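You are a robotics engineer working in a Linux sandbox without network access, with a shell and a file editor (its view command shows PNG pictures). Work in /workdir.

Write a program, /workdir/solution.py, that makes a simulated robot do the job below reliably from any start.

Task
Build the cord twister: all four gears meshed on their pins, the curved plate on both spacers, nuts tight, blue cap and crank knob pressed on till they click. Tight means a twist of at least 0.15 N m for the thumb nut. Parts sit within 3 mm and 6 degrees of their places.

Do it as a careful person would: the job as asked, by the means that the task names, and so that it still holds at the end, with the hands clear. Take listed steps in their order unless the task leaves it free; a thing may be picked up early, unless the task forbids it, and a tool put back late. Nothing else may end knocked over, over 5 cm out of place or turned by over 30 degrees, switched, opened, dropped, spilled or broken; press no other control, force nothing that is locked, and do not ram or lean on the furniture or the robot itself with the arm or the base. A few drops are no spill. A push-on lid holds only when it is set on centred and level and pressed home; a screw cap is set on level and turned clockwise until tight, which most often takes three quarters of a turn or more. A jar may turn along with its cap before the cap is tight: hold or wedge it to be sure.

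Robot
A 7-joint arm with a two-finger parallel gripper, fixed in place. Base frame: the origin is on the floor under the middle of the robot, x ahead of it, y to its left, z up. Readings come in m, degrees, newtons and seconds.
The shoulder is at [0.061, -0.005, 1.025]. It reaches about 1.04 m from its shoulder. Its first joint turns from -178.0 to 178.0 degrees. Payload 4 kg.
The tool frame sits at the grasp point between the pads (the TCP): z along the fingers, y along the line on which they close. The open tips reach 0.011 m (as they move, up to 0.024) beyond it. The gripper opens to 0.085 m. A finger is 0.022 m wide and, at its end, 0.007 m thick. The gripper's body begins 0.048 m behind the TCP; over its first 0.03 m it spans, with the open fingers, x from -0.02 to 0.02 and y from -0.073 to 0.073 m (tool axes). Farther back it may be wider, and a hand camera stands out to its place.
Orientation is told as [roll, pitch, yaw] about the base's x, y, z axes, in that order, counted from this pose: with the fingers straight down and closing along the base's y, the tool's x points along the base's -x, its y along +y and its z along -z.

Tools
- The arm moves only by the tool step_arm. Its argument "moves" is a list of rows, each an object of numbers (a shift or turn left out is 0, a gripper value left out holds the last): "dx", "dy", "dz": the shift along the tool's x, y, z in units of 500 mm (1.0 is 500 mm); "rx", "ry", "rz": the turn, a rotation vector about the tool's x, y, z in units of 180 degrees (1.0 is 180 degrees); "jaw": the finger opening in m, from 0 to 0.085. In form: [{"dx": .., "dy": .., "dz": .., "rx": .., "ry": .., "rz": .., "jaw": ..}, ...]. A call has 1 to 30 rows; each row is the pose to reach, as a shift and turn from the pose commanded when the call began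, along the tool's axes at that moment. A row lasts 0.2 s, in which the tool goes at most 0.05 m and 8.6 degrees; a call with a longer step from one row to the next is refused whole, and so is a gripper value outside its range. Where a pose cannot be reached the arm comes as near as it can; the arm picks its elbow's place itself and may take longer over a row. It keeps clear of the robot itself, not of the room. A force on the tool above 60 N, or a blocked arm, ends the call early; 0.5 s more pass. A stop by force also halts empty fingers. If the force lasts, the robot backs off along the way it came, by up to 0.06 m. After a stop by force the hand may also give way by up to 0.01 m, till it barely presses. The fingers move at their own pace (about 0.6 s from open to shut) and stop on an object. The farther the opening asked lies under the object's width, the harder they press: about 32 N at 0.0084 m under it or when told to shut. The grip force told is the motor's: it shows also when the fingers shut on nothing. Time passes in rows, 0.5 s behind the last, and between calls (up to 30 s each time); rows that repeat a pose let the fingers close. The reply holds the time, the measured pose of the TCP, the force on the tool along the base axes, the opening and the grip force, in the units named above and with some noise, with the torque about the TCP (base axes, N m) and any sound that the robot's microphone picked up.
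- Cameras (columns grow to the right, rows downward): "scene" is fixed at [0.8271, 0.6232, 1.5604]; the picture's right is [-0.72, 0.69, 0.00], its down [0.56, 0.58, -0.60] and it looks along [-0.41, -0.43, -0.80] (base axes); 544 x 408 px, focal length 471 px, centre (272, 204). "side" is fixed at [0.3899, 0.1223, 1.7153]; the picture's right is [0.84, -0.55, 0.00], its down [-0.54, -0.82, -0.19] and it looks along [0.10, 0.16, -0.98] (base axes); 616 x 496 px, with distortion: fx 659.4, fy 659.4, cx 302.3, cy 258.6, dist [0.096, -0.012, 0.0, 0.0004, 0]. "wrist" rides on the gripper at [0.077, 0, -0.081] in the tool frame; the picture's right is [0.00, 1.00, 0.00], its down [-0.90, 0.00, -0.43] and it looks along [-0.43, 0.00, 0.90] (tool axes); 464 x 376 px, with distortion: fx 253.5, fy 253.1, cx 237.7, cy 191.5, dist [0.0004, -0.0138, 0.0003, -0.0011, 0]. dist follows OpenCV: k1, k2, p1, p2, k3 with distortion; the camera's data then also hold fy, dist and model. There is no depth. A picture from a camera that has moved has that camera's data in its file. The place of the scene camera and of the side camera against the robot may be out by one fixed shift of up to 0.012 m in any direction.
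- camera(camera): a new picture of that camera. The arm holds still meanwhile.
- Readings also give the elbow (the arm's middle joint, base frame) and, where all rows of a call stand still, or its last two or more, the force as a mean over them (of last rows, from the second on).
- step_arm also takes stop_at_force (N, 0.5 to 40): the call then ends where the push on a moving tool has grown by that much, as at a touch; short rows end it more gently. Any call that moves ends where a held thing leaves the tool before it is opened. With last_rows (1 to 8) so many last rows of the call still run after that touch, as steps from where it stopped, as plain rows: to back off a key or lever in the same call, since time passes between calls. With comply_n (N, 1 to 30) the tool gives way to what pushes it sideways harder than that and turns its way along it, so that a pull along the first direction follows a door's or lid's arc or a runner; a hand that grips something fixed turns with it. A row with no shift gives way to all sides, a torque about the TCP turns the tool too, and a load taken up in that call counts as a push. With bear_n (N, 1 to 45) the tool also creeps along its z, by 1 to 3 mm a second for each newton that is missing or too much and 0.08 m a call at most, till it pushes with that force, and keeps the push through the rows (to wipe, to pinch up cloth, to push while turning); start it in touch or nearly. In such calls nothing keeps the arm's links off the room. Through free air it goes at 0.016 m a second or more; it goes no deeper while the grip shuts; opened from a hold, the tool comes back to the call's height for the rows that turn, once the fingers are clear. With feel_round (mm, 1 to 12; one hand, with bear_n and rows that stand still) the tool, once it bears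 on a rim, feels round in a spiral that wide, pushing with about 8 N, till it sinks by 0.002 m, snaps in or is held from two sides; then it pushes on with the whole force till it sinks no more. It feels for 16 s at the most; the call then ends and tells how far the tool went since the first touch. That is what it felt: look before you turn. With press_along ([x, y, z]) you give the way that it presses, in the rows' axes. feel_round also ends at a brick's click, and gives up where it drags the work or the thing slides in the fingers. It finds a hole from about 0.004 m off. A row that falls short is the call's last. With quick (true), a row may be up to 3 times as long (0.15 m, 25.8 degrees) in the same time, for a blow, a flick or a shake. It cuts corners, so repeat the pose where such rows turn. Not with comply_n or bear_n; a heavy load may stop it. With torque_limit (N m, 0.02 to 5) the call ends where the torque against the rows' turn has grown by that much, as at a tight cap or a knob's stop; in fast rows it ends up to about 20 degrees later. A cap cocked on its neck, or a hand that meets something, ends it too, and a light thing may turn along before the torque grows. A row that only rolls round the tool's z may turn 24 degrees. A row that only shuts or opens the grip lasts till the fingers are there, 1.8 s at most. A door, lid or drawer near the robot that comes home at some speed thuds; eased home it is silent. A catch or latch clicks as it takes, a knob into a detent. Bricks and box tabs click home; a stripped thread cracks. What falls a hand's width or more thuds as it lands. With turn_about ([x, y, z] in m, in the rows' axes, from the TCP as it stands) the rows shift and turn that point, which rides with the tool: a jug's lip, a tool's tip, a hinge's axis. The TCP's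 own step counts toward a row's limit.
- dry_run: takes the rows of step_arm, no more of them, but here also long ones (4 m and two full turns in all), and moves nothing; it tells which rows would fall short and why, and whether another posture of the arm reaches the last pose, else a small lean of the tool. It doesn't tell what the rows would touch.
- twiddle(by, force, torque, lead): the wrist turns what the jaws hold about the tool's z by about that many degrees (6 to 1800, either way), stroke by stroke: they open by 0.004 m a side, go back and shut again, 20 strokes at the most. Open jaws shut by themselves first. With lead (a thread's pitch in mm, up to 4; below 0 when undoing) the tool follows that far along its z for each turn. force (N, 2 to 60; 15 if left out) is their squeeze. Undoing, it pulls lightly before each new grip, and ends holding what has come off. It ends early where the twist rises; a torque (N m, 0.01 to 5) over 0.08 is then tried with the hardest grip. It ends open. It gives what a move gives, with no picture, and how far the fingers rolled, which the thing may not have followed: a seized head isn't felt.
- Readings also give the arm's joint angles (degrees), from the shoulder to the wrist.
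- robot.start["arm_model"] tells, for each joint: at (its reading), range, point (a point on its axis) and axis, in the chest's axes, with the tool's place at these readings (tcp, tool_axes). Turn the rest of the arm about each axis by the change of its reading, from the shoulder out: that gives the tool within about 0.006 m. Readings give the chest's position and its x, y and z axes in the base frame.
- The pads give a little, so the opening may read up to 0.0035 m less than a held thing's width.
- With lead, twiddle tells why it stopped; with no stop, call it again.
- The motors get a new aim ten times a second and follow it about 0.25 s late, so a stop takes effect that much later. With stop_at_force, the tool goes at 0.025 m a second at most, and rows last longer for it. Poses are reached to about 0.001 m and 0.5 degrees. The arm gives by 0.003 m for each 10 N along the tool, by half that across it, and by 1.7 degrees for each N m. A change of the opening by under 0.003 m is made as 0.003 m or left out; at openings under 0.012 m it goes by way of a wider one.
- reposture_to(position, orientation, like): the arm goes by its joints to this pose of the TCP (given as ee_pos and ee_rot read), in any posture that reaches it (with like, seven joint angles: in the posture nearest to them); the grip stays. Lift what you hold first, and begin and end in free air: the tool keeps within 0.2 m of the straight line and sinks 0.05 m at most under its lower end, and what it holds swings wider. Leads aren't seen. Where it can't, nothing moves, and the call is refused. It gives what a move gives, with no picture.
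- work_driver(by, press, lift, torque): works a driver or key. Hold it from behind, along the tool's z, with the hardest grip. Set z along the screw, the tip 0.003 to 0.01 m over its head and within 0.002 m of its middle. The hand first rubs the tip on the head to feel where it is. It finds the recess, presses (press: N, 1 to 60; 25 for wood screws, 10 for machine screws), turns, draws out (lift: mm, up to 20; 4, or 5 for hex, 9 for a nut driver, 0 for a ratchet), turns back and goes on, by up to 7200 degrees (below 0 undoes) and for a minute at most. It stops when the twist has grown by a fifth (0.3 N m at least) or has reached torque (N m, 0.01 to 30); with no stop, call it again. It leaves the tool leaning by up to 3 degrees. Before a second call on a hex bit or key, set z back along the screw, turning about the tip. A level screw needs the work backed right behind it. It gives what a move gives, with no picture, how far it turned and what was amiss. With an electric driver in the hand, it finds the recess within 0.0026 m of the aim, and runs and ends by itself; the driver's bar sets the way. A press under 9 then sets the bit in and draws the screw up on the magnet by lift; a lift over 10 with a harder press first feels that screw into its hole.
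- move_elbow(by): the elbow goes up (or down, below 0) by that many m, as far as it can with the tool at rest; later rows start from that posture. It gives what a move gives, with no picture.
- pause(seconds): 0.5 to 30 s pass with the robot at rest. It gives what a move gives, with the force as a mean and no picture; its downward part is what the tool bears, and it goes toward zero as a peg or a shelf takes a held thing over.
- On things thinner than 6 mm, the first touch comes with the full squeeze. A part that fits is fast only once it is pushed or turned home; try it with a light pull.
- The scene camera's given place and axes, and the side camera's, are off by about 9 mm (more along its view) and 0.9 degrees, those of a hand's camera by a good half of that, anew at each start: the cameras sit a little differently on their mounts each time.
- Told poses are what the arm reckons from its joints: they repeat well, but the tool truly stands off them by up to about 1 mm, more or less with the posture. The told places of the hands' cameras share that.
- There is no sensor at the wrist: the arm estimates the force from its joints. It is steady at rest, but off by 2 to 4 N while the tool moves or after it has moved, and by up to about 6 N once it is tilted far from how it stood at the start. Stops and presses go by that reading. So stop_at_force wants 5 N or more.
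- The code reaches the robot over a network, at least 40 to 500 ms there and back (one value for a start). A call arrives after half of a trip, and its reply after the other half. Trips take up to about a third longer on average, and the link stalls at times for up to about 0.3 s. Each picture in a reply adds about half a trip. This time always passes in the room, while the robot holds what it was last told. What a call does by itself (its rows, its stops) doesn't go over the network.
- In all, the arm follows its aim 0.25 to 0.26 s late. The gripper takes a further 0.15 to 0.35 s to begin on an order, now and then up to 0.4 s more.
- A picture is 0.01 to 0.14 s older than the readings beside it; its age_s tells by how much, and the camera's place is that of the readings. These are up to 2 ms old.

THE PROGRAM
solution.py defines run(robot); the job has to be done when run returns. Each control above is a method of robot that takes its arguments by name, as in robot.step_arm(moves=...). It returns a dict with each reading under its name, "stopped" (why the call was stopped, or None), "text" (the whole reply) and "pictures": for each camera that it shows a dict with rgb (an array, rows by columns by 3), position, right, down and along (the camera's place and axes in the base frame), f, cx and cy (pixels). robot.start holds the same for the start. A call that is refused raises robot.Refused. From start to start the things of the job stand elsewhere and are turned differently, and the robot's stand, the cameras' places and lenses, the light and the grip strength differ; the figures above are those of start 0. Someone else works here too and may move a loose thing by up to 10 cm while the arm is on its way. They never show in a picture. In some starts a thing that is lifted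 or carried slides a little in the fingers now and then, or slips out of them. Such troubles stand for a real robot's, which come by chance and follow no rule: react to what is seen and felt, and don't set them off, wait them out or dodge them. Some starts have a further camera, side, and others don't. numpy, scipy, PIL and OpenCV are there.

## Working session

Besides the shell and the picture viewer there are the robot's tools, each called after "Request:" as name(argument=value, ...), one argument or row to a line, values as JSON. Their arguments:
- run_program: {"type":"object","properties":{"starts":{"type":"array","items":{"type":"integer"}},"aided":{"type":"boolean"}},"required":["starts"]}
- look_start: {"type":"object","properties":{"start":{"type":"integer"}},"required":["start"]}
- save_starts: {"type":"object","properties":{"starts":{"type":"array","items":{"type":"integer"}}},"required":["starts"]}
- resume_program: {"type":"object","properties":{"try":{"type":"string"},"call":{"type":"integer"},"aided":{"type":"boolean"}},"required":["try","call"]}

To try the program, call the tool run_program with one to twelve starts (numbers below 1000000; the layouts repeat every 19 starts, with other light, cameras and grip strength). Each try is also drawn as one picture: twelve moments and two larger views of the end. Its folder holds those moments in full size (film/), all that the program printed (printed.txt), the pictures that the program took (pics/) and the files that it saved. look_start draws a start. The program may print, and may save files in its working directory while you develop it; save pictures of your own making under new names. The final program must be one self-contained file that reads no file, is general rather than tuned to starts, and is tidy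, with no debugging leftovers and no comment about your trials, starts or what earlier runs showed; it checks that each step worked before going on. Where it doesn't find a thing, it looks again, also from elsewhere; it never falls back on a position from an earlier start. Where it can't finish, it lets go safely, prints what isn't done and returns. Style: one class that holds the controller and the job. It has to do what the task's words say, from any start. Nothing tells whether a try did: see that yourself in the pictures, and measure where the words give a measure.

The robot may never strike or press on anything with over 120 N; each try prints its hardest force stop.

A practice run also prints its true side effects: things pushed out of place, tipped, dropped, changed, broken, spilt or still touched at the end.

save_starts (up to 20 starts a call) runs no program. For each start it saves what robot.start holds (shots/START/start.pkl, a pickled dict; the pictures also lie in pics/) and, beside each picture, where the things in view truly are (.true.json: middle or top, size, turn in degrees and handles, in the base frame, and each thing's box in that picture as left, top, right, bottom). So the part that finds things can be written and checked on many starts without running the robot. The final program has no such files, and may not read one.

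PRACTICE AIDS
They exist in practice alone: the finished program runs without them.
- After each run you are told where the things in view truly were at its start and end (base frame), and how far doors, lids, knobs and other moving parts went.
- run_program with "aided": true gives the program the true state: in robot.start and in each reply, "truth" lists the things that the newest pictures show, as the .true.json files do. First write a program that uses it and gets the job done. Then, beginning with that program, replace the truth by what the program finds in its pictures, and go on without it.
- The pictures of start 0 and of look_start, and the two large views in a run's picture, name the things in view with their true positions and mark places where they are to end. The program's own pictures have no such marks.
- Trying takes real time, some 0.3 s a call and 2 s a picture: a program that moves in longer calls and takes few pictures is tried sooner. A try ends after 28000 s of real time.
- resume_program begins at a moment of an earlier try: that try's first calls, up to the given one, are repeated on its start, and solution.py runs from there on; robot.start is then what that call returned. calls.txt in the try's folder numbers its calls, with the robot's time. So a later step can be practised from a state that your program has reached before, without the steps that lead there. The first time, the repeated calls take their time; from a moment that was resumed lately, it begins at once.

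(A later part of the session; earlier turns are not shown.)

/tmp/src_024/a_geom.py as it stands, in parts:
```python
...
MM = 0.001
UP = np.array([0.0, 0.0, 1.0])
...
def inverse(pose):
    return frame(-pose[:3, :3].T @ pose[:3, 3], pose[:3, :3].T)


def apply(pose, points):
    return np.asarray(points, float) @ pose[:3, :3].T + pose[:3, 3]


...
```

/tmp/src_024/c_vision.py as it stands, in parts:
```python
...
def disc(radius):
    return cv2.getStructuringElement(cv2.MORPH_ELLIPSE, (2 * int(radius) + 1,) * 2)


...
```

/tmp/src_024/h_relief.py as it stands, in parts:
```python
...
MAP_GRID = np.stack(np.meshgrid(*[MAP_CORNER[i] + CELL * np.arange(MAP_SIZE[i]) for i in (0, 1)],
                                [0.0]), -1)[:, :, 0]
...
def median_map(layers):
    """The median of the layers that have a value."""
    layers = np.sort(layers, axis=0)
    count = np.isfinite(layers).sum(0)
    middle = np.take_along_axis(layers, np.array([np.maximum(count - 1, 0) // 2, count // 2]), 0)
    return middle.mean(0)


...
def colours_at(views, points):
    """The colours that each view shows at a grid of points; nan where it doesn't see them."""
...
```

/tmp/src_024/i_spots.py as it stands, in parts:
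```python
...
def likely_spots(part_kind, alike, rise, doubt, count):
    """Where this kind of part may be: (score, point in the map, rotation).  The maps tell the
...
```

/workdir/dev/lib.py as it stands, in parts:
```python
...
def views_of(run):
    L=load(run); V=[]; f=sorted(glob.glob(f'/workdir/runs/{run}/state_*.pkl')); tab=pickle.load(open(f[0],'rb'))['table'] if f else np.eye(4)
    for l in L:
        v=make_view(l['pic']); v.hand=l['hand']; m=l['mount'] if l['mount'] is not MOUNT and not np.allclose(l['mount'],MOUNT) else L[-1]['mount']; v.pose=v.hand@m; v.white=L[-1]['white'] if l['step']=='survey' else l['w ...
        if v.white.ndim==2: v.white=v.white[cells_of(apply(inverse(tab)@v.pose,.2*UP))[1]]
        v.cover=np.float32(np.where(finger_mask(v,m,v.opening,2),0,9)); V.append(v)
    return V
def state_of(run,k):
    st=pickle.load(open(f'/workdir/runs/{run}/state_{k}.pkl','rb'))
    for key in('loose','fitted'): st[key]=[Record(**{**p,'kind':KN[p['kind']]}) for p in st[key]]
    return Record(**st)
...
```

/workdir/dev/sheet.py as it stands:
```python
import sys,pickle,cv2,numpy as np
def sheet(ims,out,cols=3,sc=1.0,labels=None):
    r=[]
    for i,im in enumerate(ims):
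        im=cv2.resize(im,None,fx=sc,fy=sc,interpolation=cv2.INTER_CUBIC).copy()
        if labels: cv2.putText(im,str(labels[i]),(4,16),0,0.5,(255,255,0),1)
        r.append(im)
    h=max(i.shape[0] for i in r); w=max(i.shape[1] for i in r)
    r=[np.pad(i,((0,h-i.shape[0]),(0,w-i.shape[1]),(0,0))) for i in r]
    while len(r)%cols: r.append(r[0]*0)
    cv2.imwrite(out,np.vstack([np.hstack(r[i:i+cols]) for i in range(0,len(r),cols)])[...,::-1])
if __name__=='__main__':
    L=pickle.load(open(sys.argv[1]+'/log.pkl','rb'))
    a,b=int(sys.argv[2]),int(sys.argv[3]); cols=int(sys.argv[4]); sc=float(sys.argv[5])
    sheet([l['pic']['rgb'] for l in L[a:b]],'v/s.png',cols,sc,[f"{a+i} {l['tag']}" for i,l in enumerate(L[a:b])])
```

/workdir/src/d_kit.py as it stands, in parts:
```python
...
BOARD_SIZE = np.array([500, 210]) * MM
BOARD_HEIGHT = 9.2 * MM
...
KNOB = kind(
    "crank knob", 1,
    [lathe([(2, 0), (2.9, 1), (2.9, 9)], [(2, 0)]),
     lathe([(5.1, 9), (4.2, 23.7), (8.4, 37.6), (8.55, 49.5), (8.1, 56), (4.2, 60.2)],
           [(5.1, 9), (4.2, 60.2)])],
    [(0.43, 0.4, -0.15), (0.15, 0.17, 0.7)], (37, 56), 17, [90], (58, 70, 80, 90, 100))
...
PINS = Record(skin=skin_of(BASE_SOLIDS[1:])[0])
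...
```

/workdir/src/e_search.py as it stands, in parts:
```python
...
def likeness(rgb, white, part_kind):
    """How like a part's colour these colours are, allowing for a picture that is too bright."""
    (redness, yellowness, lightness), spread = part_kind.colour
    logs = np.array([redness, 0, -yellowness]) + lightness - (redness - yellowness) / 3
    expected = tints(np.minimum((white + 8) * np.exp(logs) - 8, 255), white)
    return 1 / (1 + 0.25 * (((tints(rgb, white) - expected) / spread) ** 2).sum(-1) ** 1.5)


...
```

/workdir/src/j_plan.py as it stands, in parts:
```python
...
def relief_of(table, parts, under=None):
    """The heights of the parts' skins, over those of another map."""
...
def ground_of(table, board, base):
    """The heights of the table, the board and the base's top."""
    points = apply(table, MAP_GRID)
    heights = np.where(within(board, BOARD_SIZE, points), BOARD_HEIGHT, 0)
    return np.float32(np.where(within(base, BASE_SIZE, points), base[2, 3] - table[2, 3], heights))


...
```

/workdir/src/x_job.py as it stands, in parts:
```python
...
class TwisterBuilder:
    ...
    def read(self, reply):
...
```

View /workdir/v/a.png

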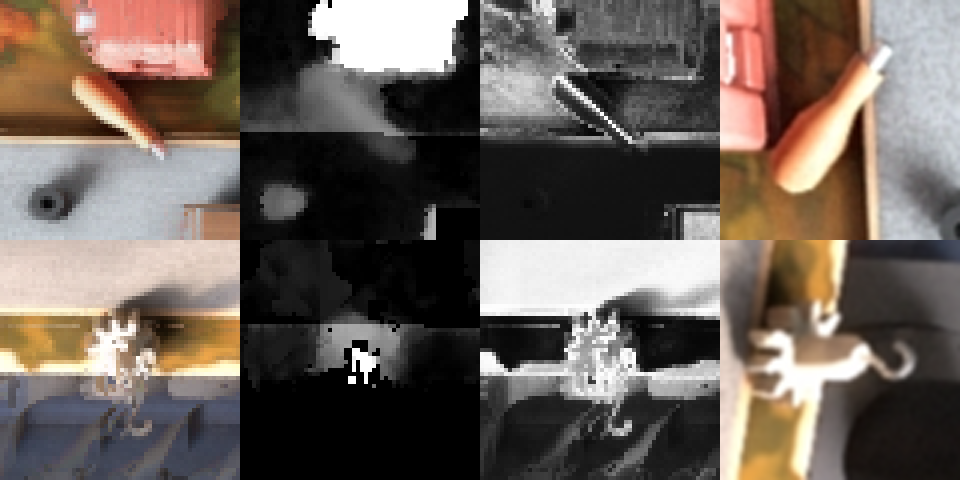

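```bash
cd /workdir; export OMP_NUM_THREADS=1; cat > dev/c6.py <<'EOF'
exec(open('/workdir/dev/lib.py').read())
K=KNOB
for run in sys.argv[1:]:
    V=views_of(run); st=state_of(run,0); W=[v for v in V if v.l['tag']=='sweep'][:13]
    T=[t for v in W for t in v.l['truth'] or [] if t['name']==K.name]
    if not T: continue
    P=np.array(T[0]['centre'])
    table=st.table; ground=ground_of(table,st.board,st.base); points=apply(table,MAP_GRID); measured=np.nan_to_num(st.heights)
    level=np.clip(measured-MM,ground+7*MM,ground+25*MM); colours=median_map(colours_at(W,points+level[...,None]*UP))
    built=relief_of(table,[Record(kind=PINS,pose=st.base)],ground); rise=measured-np.where(built>BOARD_HEIGHT+MM,cv2.dilate(built,disc(1)),built)
    outside=(np.abs(apply(inverse(st.board),points)[...,:2])-BOARD_SIZE/2).max(-1); doubt=np.clip((outside-.09)*8,0,.4)
    q=apply(inverse(table),P); out=[]
    soft=cv2.GaussianBlur(np.nan_to_num(colours),(0,0),1.2)
    for al in (likeness(colours,st.white,K),np.fmax(likeness(colours,st.white,K),likeness(soft,st.white,K))):
        for a in (0,2,5):
            S=likely_spots(K,al**(3/(3+a)),rise,doubt,4+a); d=[np.linalg.norm((s[1]-q)[:2])*1e3 for s in S]; k=int(np.argmin(d))
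            out.append('#%d %.2f d%.0f'%(k,S[k][0],d[k]))
        out.append('|')
    print(run[-3:],*out,flush=True)
EOF
R=$(ls runs | grep -E "^(023|025)_"); (python3 dev/c6.py $(echo "$R" | head -12) > /tmp/c2a.txt 2>&1 &); python3 dev/c6.py $(echo "$R" | tail -12); sleep 5; cat /tmp/c2a.txt
```

```text
301 #1 0.28 d35 #0 0.32 d33 #0 0.36 d18 | #0 0.33 d16 #0 0.38 d16 #0 0.41 d16 |
304 #0 0.38 d8 #0 0.40 d8 #0 0.41 d8 | #0 0.42 d5 #0 0.43 d5 #0 0.43 d5 |
312 #0 0.54 d7 #0 0.54 d5 #0 0.53 d5 | #0 0.60 d6 #0 0.58 d4 #0 0.57 d4 |
313 #0 0.55 d5 #0 0.58 d5 #0 0.60 d3 | #0 0.58 d5 #0 0.60 d5 #0 0.62 d7 |
314 #0 0.50 d9 #0 0.53 d9 #0 0.55 d9 | #0 0.55 d9 #0 0.57 d9 #0 0.57 d9 |
315 #0 0.45 d12 #0 0.51 d12 #0 0.55 d12 | #0 0.50 d10 #0 0.55 d12 #0 0.58 d12 |
316 #0 0.48 d14 #0 0.52 d14 #0 0.54 d14 | #0 0.52 d14 #0 0.54 d14 #0 0.55 d14 |
317 #1 0.32 d15 #0 0.39 d17 #0 0.46 d14 | #0 0.40 d14 #0 0.47 d16 #0 0.52 d13 |
318 #0 0.55 d9 #0 0.58 d9 #0 0.61 d9 | #0 0.58 d9 #0 0.61 d9 #0 0.62 d9 |
320 #0 0.30 d21 #0 0.36 d23 #0 0.39 d20 | #0 0.41 d21 #0 0.44 d19 #0 0.45 d19 |
323 #0 0.47 d8 #0 0.47 d8 #0 0.46 d8 | #0 0.49 d4 #0 0.49 d4 #0 0.48 d4 |
339 #0 0.36 d19 #0 0.40 d19 #0 0.42 d16 | #0 0.46 d19 #0 0.48 d16 #0 0.48 d16 |
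228 #0 0.46 d10 #0 0.46 d10 #0 0.45 d10 | #0 0.48 d10 #0 0.47 d3 #0 0.46 d4 |
229 #0 0.60 d11 #0 0.63 d11 #0 0.64 d9 | #0 0.63 d11 #0 0.65 d11 #0 0.66 d9 |
230 #0 0.40 d12 #0 0.46 d12 #0 0.49 d12 | #0 0.49 d12 #0 0.53 d12 #0 0.54 d12 |
231 #0 0.66 d12 #0 0.69 d12 #0 0.71 d12 | #0 0.68 d12 #0 0.71 d12 #0 0.72 d12 |
232 #0 0.67 d15 #0 0.67 d15 #0 0.67 d15 | #0 0.71 d15 #0 0.70 d15 #0 0.69 d15 |
233 #0 0.47 d14 #0 0.54 d14 #0 0.59 d14 | #0 0.54 d7 #0 0.58 d14 #0 0.63 d14 |
234 #0 0.51 d10 #0 0.57 d10 #0 0.60 d10 | #0 0.58 d10 #0 0.62 d10 #0 0.64 d10 |
235 #0 0.35 d11 #0 0.42 d11 #0 0.48 d11 | #0 0.45 d11 #0 0.50 d9 #0 0.53 d9 |
236 #0 0.55 d6 #0 0.55 d6 #0 0.55 d4 | #0 0.60 d4 #0 0.59 d4 #0 0.57 d4 |
238 #0 0.41 d9 #0 0.46 d9 #0 0.48 d9 | #0 0.47 d12 #0 0.50 d9 #0 0.51 d9 |
241 #0 0.35 d17 #0 0.41 d15 #0 0.48 d16 | #0 0.42 d17 #0 0.47 d14 #0 0.52 d14 |
244 #0 0.46 d13 #0 0.46 d13 #0 0.45 d10 | #0 0.53 d13 #0 0.51 d10 #0 0.48 d10 |
```

```bash
cd /workdir && ls && ls src dev && wc -l src/* && cat dev/mk.sh
```

```text
__pycache__
dev
mont.py
pics
runs
shots
solution.py
src
start0
tr.py
v
dev:
c1.py
c2.py
c3.py
c4.py
c5.py
c6.py
cal_0.npz
cal_1.npz
cal_10.npz
cal_11.npz
cal_12.npz
cal_13.npz
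cal_14.npz
cal_15.npz
cal_16.npz
cal_17.npz
cal_18.npz
cal_2.npz
cal_3.npz
cal_4.npz
cal_5.npz
cal_6.npz
cal_7.npz
cal_8.npz
cal_9.npz
chk.py
col_0.npz
col_1.npz
col_10.npz
col_11.npz
col_12.npz
col_13.npz
col_14.npz
col_15.npz
col_16.npz
col_17.npz
col_18.npz
col_2.npz
col_3.npz
col_4.npz
col_5.npz
col_6.npz
col_7.npz
col_8.npz
col_9.npz
core0.py
crop1.py
d1.py
d2.py
d3.py
det_0.pkl
det_1.pkl
det_10.pkl
det_11.pkl
det_12.pkl
det_13.pkl
det_14.pkl
det_15.pkl
det_16.pkl
det_17.pkl
det_18.pkl
det_2.pkl
det_3.pkl
det_4.pkl
det_5.pkl
det_6.pkl
det_7.pkl
det_8.pkl
det_9.pkl
ed.py
exp_knob.py
fake.py
final_024.py
fk1.py
h1.py
h2.py
h3.py
h3s.py
hl.sh
holds.pkl
k1.py
k2.py
k3.py
k4.py
k5.py
k6.py
lg.sh
lib.py
loc_011_start1.pkl
loc_011_start12.pkl
loc_011_start3.pkl
loc_011_start5.pkl
loc_012_start114.pkl
loc_012_start122.pkl
loc_012_start123.pkl
loc_012_start125.pkl
loc_012_start127.pkl
m1.py
m2.py
m3.py
map_0.npz
map_1.npz
map_10.npz
map_11.npz
map_12.npz
map_13.npz
map_14.npz
map_15.npz
map_16.npz
map_17.npz
map_18.npz
map_2.npz
map_3.npz
map_4.npz
map_5.npz
map_6.npz
map_7.npz
map_8.npz
map_9.npz
mk.sh
o1.py
pv.py
s1.py
s2.py
s3.py
scene_012_start114_100.pkl
scene_012_start114_168.pkl
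scene_012_start115_132.pkl
scene_012_start122_121.pkl
scene_012_start122_157.pkl
scene_012_start123_117.pkl
scene_013_start0_20.pkl
scene_013_start114_20.pkl
scene_013_start122_20.pkl
scene_013_start122_37.pkl
scene_013_start133_20.pkl
scene_013_start141_20.pkl
scene_013_start141_37.pkl
scene_013_start152_20.pkl
scene_013_start152_36.pkl
scene_013_start160_20.pkl
scene_013_start160_37.pkl
scene_013_start8_20.pkl
scene_013_start8_37.pkl
scene_015_start152_20.pkl
scene_015_start152_36.pkl
scene_015_start152_52.pkl
scene_015_start152_68.pkl
sheet.py
t1.py
t10.py
t11.py
t2.py
t3.py
t4.py
t5.py
t6.py
t7.py
t8.py
t9.py
u1.py
u10.py
u11.py
u12.py
u13.py
u14.py
u2.py
u3.py
u4.py
u5.py
u6.py
u7.py
u8.py
u9.py
w1.py
w2.py
w3.py
wrap.py
x0.npy
x1.npy
x_005_start1.npy
x_005_start13.npy
x_005_start15.npy
x_005_start17.npy
x_005_start18.npy
x_005_start5.npy

src:
a_geom.py
b_shape.py
c_vision.py
d_kit.py
e_search.py
f_hand.py
g_board.py
h_relief.py
i_spots.py
j_plan.py
x_job.py
    96 src/a_geom.py
   124 src/b_shape.py
   120 src/c_vision.py
   125 src/d_kit.py
   144 src/e_search.py
   133 src/f_hand.py
    36 src/g_board.py
   191 src/h_relief.py
   141 src/i_spots.py
   307 src/j_plan.py
   832 src/x_job.py
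  2249 total
#!/bin/bash
# mk.sh final | mk.sh SKIP [resume files]
cd /workdir
if [ "$1" = final ]; then cat src/*.py | grep -vE "^ +self\.last_[a-z]+ = " > solution.py; else cat src/*.py > solution.py; fi
if [ "$1" != final ]; then cat dev/wrap.py >> solution.py; echo "SKIP_TWIDDLE=$1" >> solution.py; shift; python3 -c "import sys;print('RESUME=',['/workdir/runs/'+a for a in sys.argv[1:]])" "$@" >> solution.py; fi
python3 -m py_compile solution.py && wc -l solution.py; python3 -m pyflakes solution.py 2>/dev/null | head
```

```bash
cd /workdir && cat src/x_job.py | sed -n 1,520p
```

```text
# ---------------------------------------------------------------- the controller and the job

STEPS = [(part_kind, slot) for part_kind in KINDS for slot in range(part_kind.count)]
ENTRY = {RED_GEAR.name: 36.6, HOOK_GEAR.name: 15.4, SPACER.name: 30, PLATE.name: 33,
         NUT.name: 10, CAP.name: 8, KNOB.name: 9}
FASTENED = (NUT.name, CAP.name, KNOB.name)
NUT_TORQUE = 0.25
ATTEMPTS = 9
SURE = 2.0


class TwisterBuilder:
    """Moves the arm, keeps track of the parts and builds the twister.

    A step that goes wrong raises RuntimeError; the builder then frees its hand, looks at the
    table anew and tries that step again.
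    """

    def __init__(self, robot):
        self.robot, self.troubles = robot, (RuntimeError, ValueError, cv2.error, robot.Refused)
        joints = robot.start["arm_model"]["point"]
        self.shoulder = (np.array(robot.start["chest position"])
                         + np.r_[joints[0][:2], joints[1][2]] @ np.array(robot.start["chest axes"]))
        self.mount, self.offsets, self.table = MOUNT, [], frame()
        self.white = np.full((MAP_SIZE[0], 3), 170, np.float32)
        self.board = self.base = self.heights = self.held = None
        self.loose, self.fitted, self.phase = [], [], -90.0
        self.todo, self.attempt, self.clicked = list(STEPS), 0, False
        self.read(robot.start)

    # ------------------------------------------------------------ moving

    def read(self, reply):
        self.reply, self.opening = reply, reply["grip_width"]
        axes = Rotation.from_euler("xyz", reply["ee_rot"], degrees=True).as_matrix() @ TOOL_DOWN
        self.tcp = frame(reply["ee_pos"], axes)
        self.clicked |= any(line.startswith("heard") and ("snap" in line or "click" in line)
                            for line in reply["text"].splitlines())
        if self.held and (self.opening < 0.4 * self.held.width or "left the tool" in reply["text"]):
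            name, self.held = self.held.kind.name, None
            raise RuntimeError(f"the {name} slipped out of the fingers")

    def follow(self, poses, jaw=None, **options):
        rows = [row(inverse(self.tcp) @ pose) for pose in poses]
        if jaw is not None:
            rows[0]["jaw"] = float(np.clip(jaw, 0, WIDEST))
        self.read(self.robot.step_arm(moves=rows, **options))

    def shift(self, *steps, **options):
        """Rows that shift the tool's aim by so many millimetres along the base's axes."""
        self.follow([shifted(self.tcp, np.array(step) * MM) for step in steps], **options)

    def set_jaw(self, opening):
        self.follow([self.tcp], opening)

    def miss(self, goal):
        """How far the tool is from a pose; a degree counts as a millimetre."""
        error = inverse(goal) @ self.tcp
        return max(np.linalg.norm(error[:3, 3]), np.linalg.norm(turn_vector(error)) * MM)

    def go(self, goal, jaw=None, stride=45 * MM, settle=0, **options):
        """Goes straight to a pose.  Tells whether nothing stopped the tool."""
        for _ in range(5):
            poses = route(self.tcp, goal, self.shoulder, stride) + [goal] * settle
            self.follow(poses[:24], jaw, **options)
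            if self.reply["stopped"] or len(poses) <= 24:
                break
        return not self.reply["stopped"]

    def go_freely(self, goal, jaw=None, **options):
        if not self.go(goal, jaw, **options):
            raise RuntimeError("the hand was stopped on its way")

    def swing_to(self, goal, like):
        """Goes to a pose in a posture like the given one.  Tells whether the arm found a way."""
        angles = Rotation.from_matrix(goal[:3, :3] @ TOOL_DOWN).as_euler("xyz", degrees=True)
        try:
            self.read(self.robot.reposture_to(position=goal[:3, 3].tolist(),
                                              orientation=angles.tolist(), like=like.tolist()))
        except self.robot.Refused:
            return False
        return True

    def reposture(self, goal, like=None):
        """Goes to a pose by the joints; a part of the way first, where the swing is too wide."""
        like = postures(goal[None], self.shoulder)[1][0] if like is None else like
        for _ in range(4):
            if self.swing_to(goal, like):
                return
            joints, points = np.array(self.reply["joint angles"]), self.outline(self.opening)
            for share in (0.5, 0.35, 0.2):
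                between = joints + share * (like - joints)
                halt = self.raised(pose_at(between, self.shoulder), points, 0.17)
                if self.swing_to(halt, between):
                    break
        self.go_freely(goal)

    def outline(self, opening):
        """Points on the hand and on what it holds, in the tool's frame."""
        held = [apply(self.held.hold, self.held.kind.skin[::5])] if self.held else []
        return np.vstack([finger_points(self.opening), finger_points(opening), BULK, *held])

    def raised(self, pose, points, height):
        """The pose, lifted until these points of the hand are so high over the table."""
        lowest = apply(pose, points)[:, 2].min() - self.table[2, 3]
        return shifted(pose, max(height - lowest, 0) * UP)

    def travel(self, goal, jaw=None):
        """Goes up, across and down to a pose in free air; by the joints where rows would
        strain the wrist."""
        points, room = self.outline(self.opening if jaw is None else jaw), self.room()
        strain, joints = postures(np.array([self.tcp] + route(self.tcp, goal, self.shoulder)),
                                  self.shoulder)
        wrist = np.r_[[self.reply["joint angles"]], joints][:, 4:]
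        by_joints = (np.abs(np.diff(wrist, axis=0)).max() > 75 or strain[1:].max() > 2
                     or wrist[:, 1].min() < 0 < wrist[:, 1].max())
        lowest, margin = (0.17, 0.07) if by_joints else (0.07, 0.02)
        for height in np.arange(lowest, 0.25, 0.01):
            up, over = (self.raised(pose, points, height) for pose in (self.tcp, goal))
            path = np.array([up] + route(up, over, self.shoulder, 12 * MM))
            if headroom(path, points, room.to_map, room.wide)[0].min() > margin:
                break
        if self.miss(up) > 3 * MM:
            self.go_freely(up)
        if by_joints:
            self.reposture(over, joints[-1])
        if not by_joints or jaw is not None:
            self.go_freely(over, jaw)
        if self.miss(goal) > 2 * MM:
            self.go_freely(goal, stride=30 * MM)
        if self.miss(goal) > 8 * MM:
            raise RuntimeError("the arm couldn't get there")

    def rise(self, height):
        """Lifts the hand straight up, till all of it is so high over the table."""
        self.go(self.raised(self.tcp, self.outline(self.opening), height), stride=30 * MM)

    # ------------------------------------------------------------ looking

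    def look(self):
        view = make_view(self.robot.camera(camera="wrist")["pictures"]["wrist"])
        view.opening = self.opening
        self.offsets.append((view.told @ inverse(MOUNT))[:3, 3] - self.tcp[:3, 3])
        return self.aligned(view)

    def aligned(self, view):
        """The view with its place, its blind spots and its white as they are known by now."""
        view.hand = shifted(view.told @ inverse(MOUNT), -np.median(self.offsets, 0))
        view.pose = view.hand @ self.mount
        view.white = self.white[cells_of(apply(inverse(self.table) @ view.pose, 0.2 * UP))[1]]
        view.cover = np.float32(np.where(finger_mask(view, self.mount, view.opening, 2), 0, 9))
        return view

    def along_board(self):
        """The easier of the two yaws that put the hand's x along the board."""
        yaw, easy = heading(self.table[:3, 0]), heading(self.table[:3, 3] - self.shoulder) + 180
        return easy + wrap(yaw - easy, 180)

    def sweep(self, across=0.04, distance=0.28):
        """Pictures from a row of places along the board."""
        views = []
        for x in np.linspace(0.36, -0.36, 13):
            goal = viewpoint(apply(self.table, [x, across, 0]), distance, self.along_board(), 12,
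                             self.shoulder)
            if views or self.heights is None:
                self.go_freely(goal, WIDEST)
            else:
                self.travel(goal, WIDEST)
            views.append(self.look())
        return views

    def board_guesses(self):
        """Where the board may be, by the fixed cameras first and then by looking round."""
        views = [make_view(picture) for picture in self.robot.start["pictures"].values()]
        guesses = [spot_board(view, self.shoulder) for view in views]
        yield from (pose for pose, score in sorted(guesses, key=lambda g: -g[1]) if score > 0.25)
        for bearing in (40, 0, -40, 80, -80):
            goal = viewpoint(self.shoulder + 0.55 * direction(bearing) - 0.25 * UP, 0.45,
                             bearing + 180, 12, self.shoulder)
            self.reposture(goal)
            pose, score = spot_board(self.look(), self.shoulder)
            if score > 0.25:
                yield pose

    def find_the_work(self):
        for self.table in self.board_guesses():
            try:
                return self.first_survey()
            except self.troubles as trouble:
                print(f"looking for the base: {trouble}")
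        raise RuntimeError("the twister's base wasn't found")

    def first_survey(self):
        """Finds the table's height, the base, the parts, and the camera's place on the hand."""
        goal = viewpoint(apply(self.table, [-0.035, 0, 0]), 0.34, self.along_board(), 12,
                         self.shoulder)
        self.reposture(goal)
        pair = [self.look()]
        self.go_freely(shifted(goal, 0.07 * self.table[:3, 0]), WIDEST)
        pair.append(self.look())
        points = stereo_points(*pair, self.table[2, 3] - 0.08, self.table[2, 3] + 0.13)
        if len(points) < 1000:
            raise RuntimeError("no table is to be seen here")
        self.table[2, 3] = table_level(points)
        views = self.sweep()
        base, score = find_base(self.measure(views[3:10]), self.table)
        if score < 0.5 or not self.calibrate(pair + views, base):
            raise RuntimeError("it isn't to be seen here")
        views = [self.aligned(view) for view in views]
        self.table[2, 3] = self.base[2, 3] - BASE_HEIGHT - BOARD_HEIGHT
        self.heights = self.measure(views)
        self.board = find_board(views, self.heights, self.table)
        self.take_stock(views)

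    def calibrate(self, views, base):
        easy = heading(base[:3, 3] - self.shoulder) + 180
        aside = np.copysign(80, wrap(self.along_board() - easy))
        turned = []
        for yaw, lean in ((aside, -12), (0, 0), (-aside, 25), (-aside, -12)):
            target = base[:3, 3] + (0.03 if lean <= 0 else 0) * direction(easy + yaw)
            self.go_freely(viewpoint(target, 0.19, easy + yaw, lean, self.shoulder))
            turned.append(self.look())
        corners = apply(base, np.c_[box_outline(*BASE_SIZE), np.zeros(4)])
        alike = [view for view in map(self.aligned, views)
                 if in_sight(view, project(view, corners)).all()]
        if not alike:
            return False
        mount, base, share = calibrate(alike, [self.aligned(view) for view in turned], base)
        if share > 0.3:
            self.mount, self.base = mount, base
        return share > 0.3

    def measure(self, views):
        return merged_heights([stereo_map(a, b, self.table) for a, b in zip(views, views[1:])])

    def survey(self):
        """Looks at the whole table anew; later attempts look from elsewhere."""
        across, distance = ((0.07, 0.31), (0.04, 0.28), (-0.03, 0.25))[self.attempt % 3]
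        views = self.sweep(across, distance)
        self.heights = self.measure(views)
        self.find_base_again(views)
        if self.fitted:
            self.find_crank_hole(best_views(views, self.base[:3, 3]))
        self.take_stock(views)

    def find_base_again(self, views):
        if self.refit(best_views(views, self.base[:3, 3])):
            return
        on_board = within(self.board, BOARD_SIZE, apply(self.table, MAP_GRID), 0.03)
        filled = (self.heights > BOARD_HEIGHT + BASE_HEIGHT - 7 * MM) & on_board
        pose, _ = find_rectangle(filled, BASE_SIZE, range(0, 180, 2))
        if pose is not None:
            pose = shifted(self.table @ pose, (BOARD_HEIGHT + BASE_HEIGHT) * UP)
            flipped = pose[:3, 0] @ self.base[:3, 0] < 0
            if self.refit(best_views(views, pose[:3, 3]), pose @ spin(180 * flipped), 4):
                return
        raise RuntimeError("the twister's base isn't to be seen")

    def find_crank_hole(self, views):
        """Tells the red gear's turn anew by its crank hole, for its teeth all look alike."""
        views = [covered(view, self.built()[2:]) for view in views]
        phases = self.phase + np.linspace(0, 360, RED_GEAR.teeth, endpoint=False)
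        shades = [crank_hole_shade(views, self.base @ seat_of(RED_GEAR, 0, a)) for a in phases]
        if max(shades) > shades[0] + 0.4:
            self.phase = wrap(phases[np.argmax(shades)])

    def take_stock(self, views):
        """Lists what may be the parts that are still to be fitted, the likeliest first.  Later
        attempts try more spots and care less for colour."""
        ground, points = self.ground(), apply(self.table, MAP_GRID)
        measured = np.nan_to_num(self.heights)
        level = np.clip(measured - MM, ground + 7 * MM, ground + 25 * MM)
        colours = median_map(colours_at(views, points + level[..., None] * UP))
        felt = (within(self.board, BOARD_SIZE, points, -0.01)
                & (np.abs(measured - BOARD_HEIGHT) < 3 * MM))
        self.white = felt_colours(colours, felt)
        views = [self.aligned(view) for view in views]
        built = relief_of(self.table, self.built(), ground)
        rise = measured - np.where(built > BOARD_HEIGHT + MM, cv2.dilate(built, disc(1)), built)
        outside = (np.abs(apply(inverse(self.board), points)[..., :2]) - BOARD_SIZE / 2).max(-1)
        doubt = np.clip((outside - 0.09) * 8, 0, 0.4)
        found, site = [], self.site()
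        for part_kind in KINDS:
            wanted = self.wanted(part_kind)
            alike = likeness(colours, self.white, part_kind) ** (3 / (3 + self.attempt))
            count = wanted + 3 + self.attempt if wanted else 0
            for merit, spot, rotation in likely_spots(part_kind, alike, rise, doubt, count):
                seeing = best_views(views, apply(self.table, spot + 0.01 * UP))
                if merit > 0.15 and len(seeing) > 1:
                    part = identify(seeing, part_kind, spot, self.table[:3, :3] @ rotation,
                                    site, 12 * MM)
                    part.merit = merit + part.score
                    found.append(part)
        self.loose = []
        for part in sorted(found, key=lambda part: -part.merit):
            if part.merit > 0.55 and not any(overlap(part, other) for other in self.loose):
                self.loose.append(part)

    def close_views(self, point, lean=12):
        """Three pictures of a point from near by, which also renew the heights round it."""
        easy = heading(point - self.shoulder) + 180
        room = make_room(self.table, self.relief(), self.shoulder, 5)
        fingers = finger_points(WIDEST) + 15 * MM * UP
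        choices = []
        for distance, yaw in product((0.17, 0.21, 0.26), (0, 45, -45, 90, -90)):
            middle = viewpoint(point, distance, easy + yaw, lean, self.shoulder)
            poses = np.array([middle @ frame([0, y * MM, 0]) for y in range(-45, 46, 15)])
            choices.append((hand_cost(poses, fingers, room).max() + 10 * distance + abs(yaw) / 200,
                            -distance, poses[::3]))
        views = []
        for pose in min(choices, key=lambda choice: choice[:2])[2]:
            if views:
                self.go_freely(pose)
            else:
                self.travel(pose, WIDEST)
            views.append(self.look())
        layers = [stereo_map(a, b, self.table) for a, b in zip(views, views[1:])]
        near = np.linalg.norm((apply(self.table, MAP_GRID) - point)[..., :2], axis=2) < 0.09
        self.heights = np.where(near, merged_heights(layers + [self.heights]), self.heights)
        return views

    def refit(self, views, base=None, slack=1):
        """Fits the base and the red gear's turn to the views.  Tells whether the base is there."""
        base = self.base if base is None else base
        parts = self.built(base)[1:]
        held = [[Record(kind=self.held.kind, pose=view.hand @ self.held.hold)] if self.held else []
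                for view in views]
        bare = [covered(view, parts + extra) for view, extra in zip(views, held)]
        geared = [covered(view, parts[1:] + extra) for view, extra in zip(views, held) if parts]

        def layout(x):
            placed = nudged(base, x)
            gear = placed @ seat_of(RED_GEAR, 0, self.phase + x[6])
            return ([(view, BASE_SOLIDS, inverse(view.pose) @ placed) for view in bare]
                    + [(view, RED_GEAR.solids, inverse(view.pose) @ gear) for view in geared])

        sag = 4 if self.held and lean_of(self.tcp) > 40 else 1
        sigma = [1.5 * slack, 1.5 * slack, 0.3 * sag, 0.1 * sag, 0.1 * sag, slack, 5]
        reaches = (12, 10, 8, 6, 5, 3.5, 2.5, 2, 1.5, 1.5)[0 if slack > 1 else 4:]
        values, shares = fit_edges(layout, np.zeros(7), sigma, reaches) if views else (0, [np.nan])
        for start in values + np.outer((-5, 5), np.eye(7)[6]) if geared else ():
            other = fit_edges(layout, start, sigma, reaches[-3:])
            if np.nansum(other[1]) > np.nansum(shares) + 0.06 * len(views):
                values, shares = other
        self.last_shares = shares
        if np.isnan(shares).all() or np.nanmean(shares) < 0.36:
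            return False
        self.base, self.phase = nudged(base, values), self.phase + values[6]
        return True

    # ------------------------------------------------------------ what is where

    def wanted(self, part_kind):
        return part_kind.count - sum(part.kind is part_kind for part in self.fitted)

    def seat(self, part):
        return self.base @ seat_of(part.kind, part.slot, self.phase)

    def built(self, base=None):
        """The base's pins and the parts on them."""
        base = self.base if base is None else base
        return [Record(kind=PINS, pose=base)] + [
            Record(kind=part.kind, pose=base @ seat_of(part.kind, part.slot, self.phase))
            for part in self.fitted]

    def likely(self, part_kind):
        return [part for part in self.loose if part.kind is part_kind][:self.wanted(part_kind)]

    def ground(self):
        return ground_of(self.table, self.board, self.base)

    def site(self):
        return Record(table=self.table, heights=self.heights,
                      ground=relief_of(self.table, self.built()[1:], self.ground()))

    def relief(self, without=None, least=0.0):
        """The heights of all that stands on the table, but for one part and for unknown things
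        lower than least."""
        parts = self.built() + sum(map(self.likely, KINDS), [])
        parts = [part for part in parts if part is not without]
        others = relief_of(self.table, parts, self.ground())
        known = relief_of(self.table, [without] if without else [], others)
        clutter = clutter_of(self.heights, known)
        return np.maximum(others, clutter * (clutter > least))

    def room(self, without=None):
        return make_room(self.table, self.relief(without), self.shoulder)

    def forget(self, part):
        """Takes a part off the list and off the map; whatever it rested on stays."""
        self.loose = [other for other in self.loose if other is not part]
        under = cv2.dilate(relief_of(self.table, [part]), disc(3))
        bottom = float(apply(inverse(self.table) @ part.pose, part.kind.skin)[:, 2].min())
        self.heights = np.where((under > 0) & (self.heights < under + 6 * MM),
                                np.fmin(self.heights, np.maximum(self.ground(), bottom)),
                                self.heights)

    def note(self, part):
        """Puts a part that is known for sure at the head of the list."""
        part.merit = SURE
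        self.loose = [part] + [other for other in self.loose
                               if other is not part and not overlap(part, other)]

    # ------------------------------------------------------------ taking and setting down

    def locate(self, part):
        """Looks closely at a part and renews its pose.  Tells whether it is there."""
        middle = apply(part.pose, part.kind.middle)
        views = self.close_views(middle)
        spot, site = apply(inverse(self.table), middle), self.site()
        found = identify(views, part.kind, spot, part.pose[:3, :3], site, 10 * MM)
        if found.score < 0.6:
            wider = identify(views, part.kind, spot, part.pose[:3, :3], site, 24 * MM)
            found = max(found, wider, key=lambda fit: fit.score)
        self.last_found = found, views
        there = found.score > max(0.54 - 0.04 * self.attempt - 0.06 * (part.merit >= SURE), 0.4)
        if there:
            part.pose = found.pose
            self.note(part)
        return there

    def plan_for(self, part, slot):
        """The next move of a part: to its seat, to the felt, or out of a tight spot.  Failing
        these, the fingers may go closer to things and feel their way."""
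        room, place = self.room(part), self.base @ seat_of(part.kind, slot, self.phase)
        spots = free_spots(self.table, self.board, room.bare, part.kind)
        move = plan_move(part, place, room, spots)
        if not move or move.way == "stage" and move.cost > 5:
            move = plan_drag(part, room, self.heights) or move
        snug = make_room(self.table, self.relief(part, 14 * MM), self.shoulder, 0)
        return move or plan_move(part, place, snug, spots)

    def choose(self, part_kind, slot):
        """Finds a part of this kind that can be moved, and how."""
        unfound = self.wanted(part_kind)
        for part in [part for part in self.loose if part.kind is part_kind]:
            if not unfound or not any(part is other for other in self.loose):
                continue
            if not self.locate(part):
                self.loose = [other for other in self.loose if other is not part]
                if part.merit > 1:
                    raise RuntimeError(f"the {part_kind.name} isn't where it was")
                continue
            unfound -= 1
            move = self.plan_for(part, slot)
            if move:
                part.pose = move.start
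                return part, move
        raise RuntimeError(f"no {part_kind.name} was found that can be taken")

    def last_look_at(self, part):
        """The part's pose as the hand sees it from where it is, unless something hides it."""
        middle = apply(inverse(self.table) @ part.pose, part.kind.middle)
        others = Record(skin=relief_points(self.relief(part), middle, middle[2] + 12 * MM))
        view = covered(self.look(), [Record(kind=others, pose=self.table)])
        core = apply(inverse(view.pose) @ part.pose, part.kind.core)
        self.last_pre = view, part.pose, -1
        if in_sight(view, pixels(view, core), core[:, 2]).mean() < 0.5:
            return part.pose
        spinning = 3 if part.kind.teeth or tilt_of(part.pose) > 10 or part.kind is PLATE else 0.01
        pose, score = refine_pose([view], part.kind, part.pose, (2, 2, 0.2, 0.01, 0.01, spinning),
                                  (5, 3.5, 2.5, 2, 1.5, 1.5), part.kind.rough)
        self.last_pre = view, pose, score
        if score < 0.35:
            raise RuntimeError(f"the {part.kind.name} is no longer there")
        return pose

    def reach_for(self, part, move):
        """Brings the opened fingers down to a part.  Returns the pose that was aimed at."""
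        opening = move.width + move.gap
        points, room = self.outline(opening), self.room()
        hover = part.pose @ move.grasp @ frame(-40 * MM * UP)
        clearance, = headroom(hover[None], points, room.to_map, room.loose)
        self.travel(shifted(hover, max(15 * MM - clearance[0], 12 * MM) * UP), opening)
        goal = self.last_look_at(part) @ move.grasp
        clearance, = headroom(goal[None], finger_points(move.width, 2), room.to_map, room.tight)
        self.go_freely(shifted(goal, np.clip(5 * MM - clearance[0], 15 * MM, 45 * MM) * UP),
                       stride=15 * MM, settle=1)
        self.go(goal, stride=10 * MM, settle=1, stop_at_force=8)
        self.last_miss = inverse(goal) @ self.tcp
        if self.miss(goal) > 3 * MM:
            raise RuntimeError(f"the fingers met something beside the {part.kind.name}")
        return goal

    def drag(self, part, move):
        self.reach_for(part, move)
        step = (move.target - move.start)[:3, 3] / MM
        self.shift(*np.outer(np.clip(np.arange(-5, 22) / 20, 0, 1), step), bear_n=6)
        self.go(shifted(self.tcp, 30 * MM * UP), stride=8 * MM)
        self.forget(part)
        self.note(Record(kind=part.kind, pose=move.target))

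    def pick(self, part, move):
        part_kind, goal = part.kind, self.reach_for(part, move)
        self.set_jaw(0)
        if abs(self.opening - move.width) > 4 * MM:
            self.set_jaw(max(move.width + move.gap, self.opening + 6 * MM))
            raise RuntimeError(f"the fingers missed the {part_kind.name}")
        along = (inverse(goal) @ self.tcp)[:3, 3] * [1, 0, 1]
        self.held = Record(kind=part_kind, width=move.width, origin=part.pose,
                           hold=frame(-along) @ inverse(move.grasp))
        self.forget(part)
        self.go(shifted(self.tcp, 15 * MM * UP), stride=5 * MM)

    def check_hold(self, *views):
        """Fits the held part to pictures, for it may have turned or slid in the fingers.  They
        tell little along their line of sight, so slides are tried one way at a time.  Returns
        how far the part is from where it was thought to be."""
        held, part_kind, hand = self.held, self.held.kind, views[-1].hand
        views = [Record(**{**vars(covered(view, self.built()[1:])), "pose": views[-1].pose})
                 for view in views]
        pivot, before = hand @ frame((tip_reach(held.width) - 6 * MM) * UP), hand @ held.hold
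        spins = {RED_GEAR.name: (0, -3, 3, -6, 6), HOOK_GEAR.name: (0, -7, 7)}
        pose, score = max((refine_pose(views, part_kind, before @ spin(a),
                                       (0.5, 0.5, 0.3, 1.5, 1.5, 2), solids=part_kind.rough,
                                       pivot=pivot)
                           for a in spins.get(part_kind.name, [0])), key=lambda fit: fit[1])
        fits, across = [(pose, score)], pivot[:3, 1]
```

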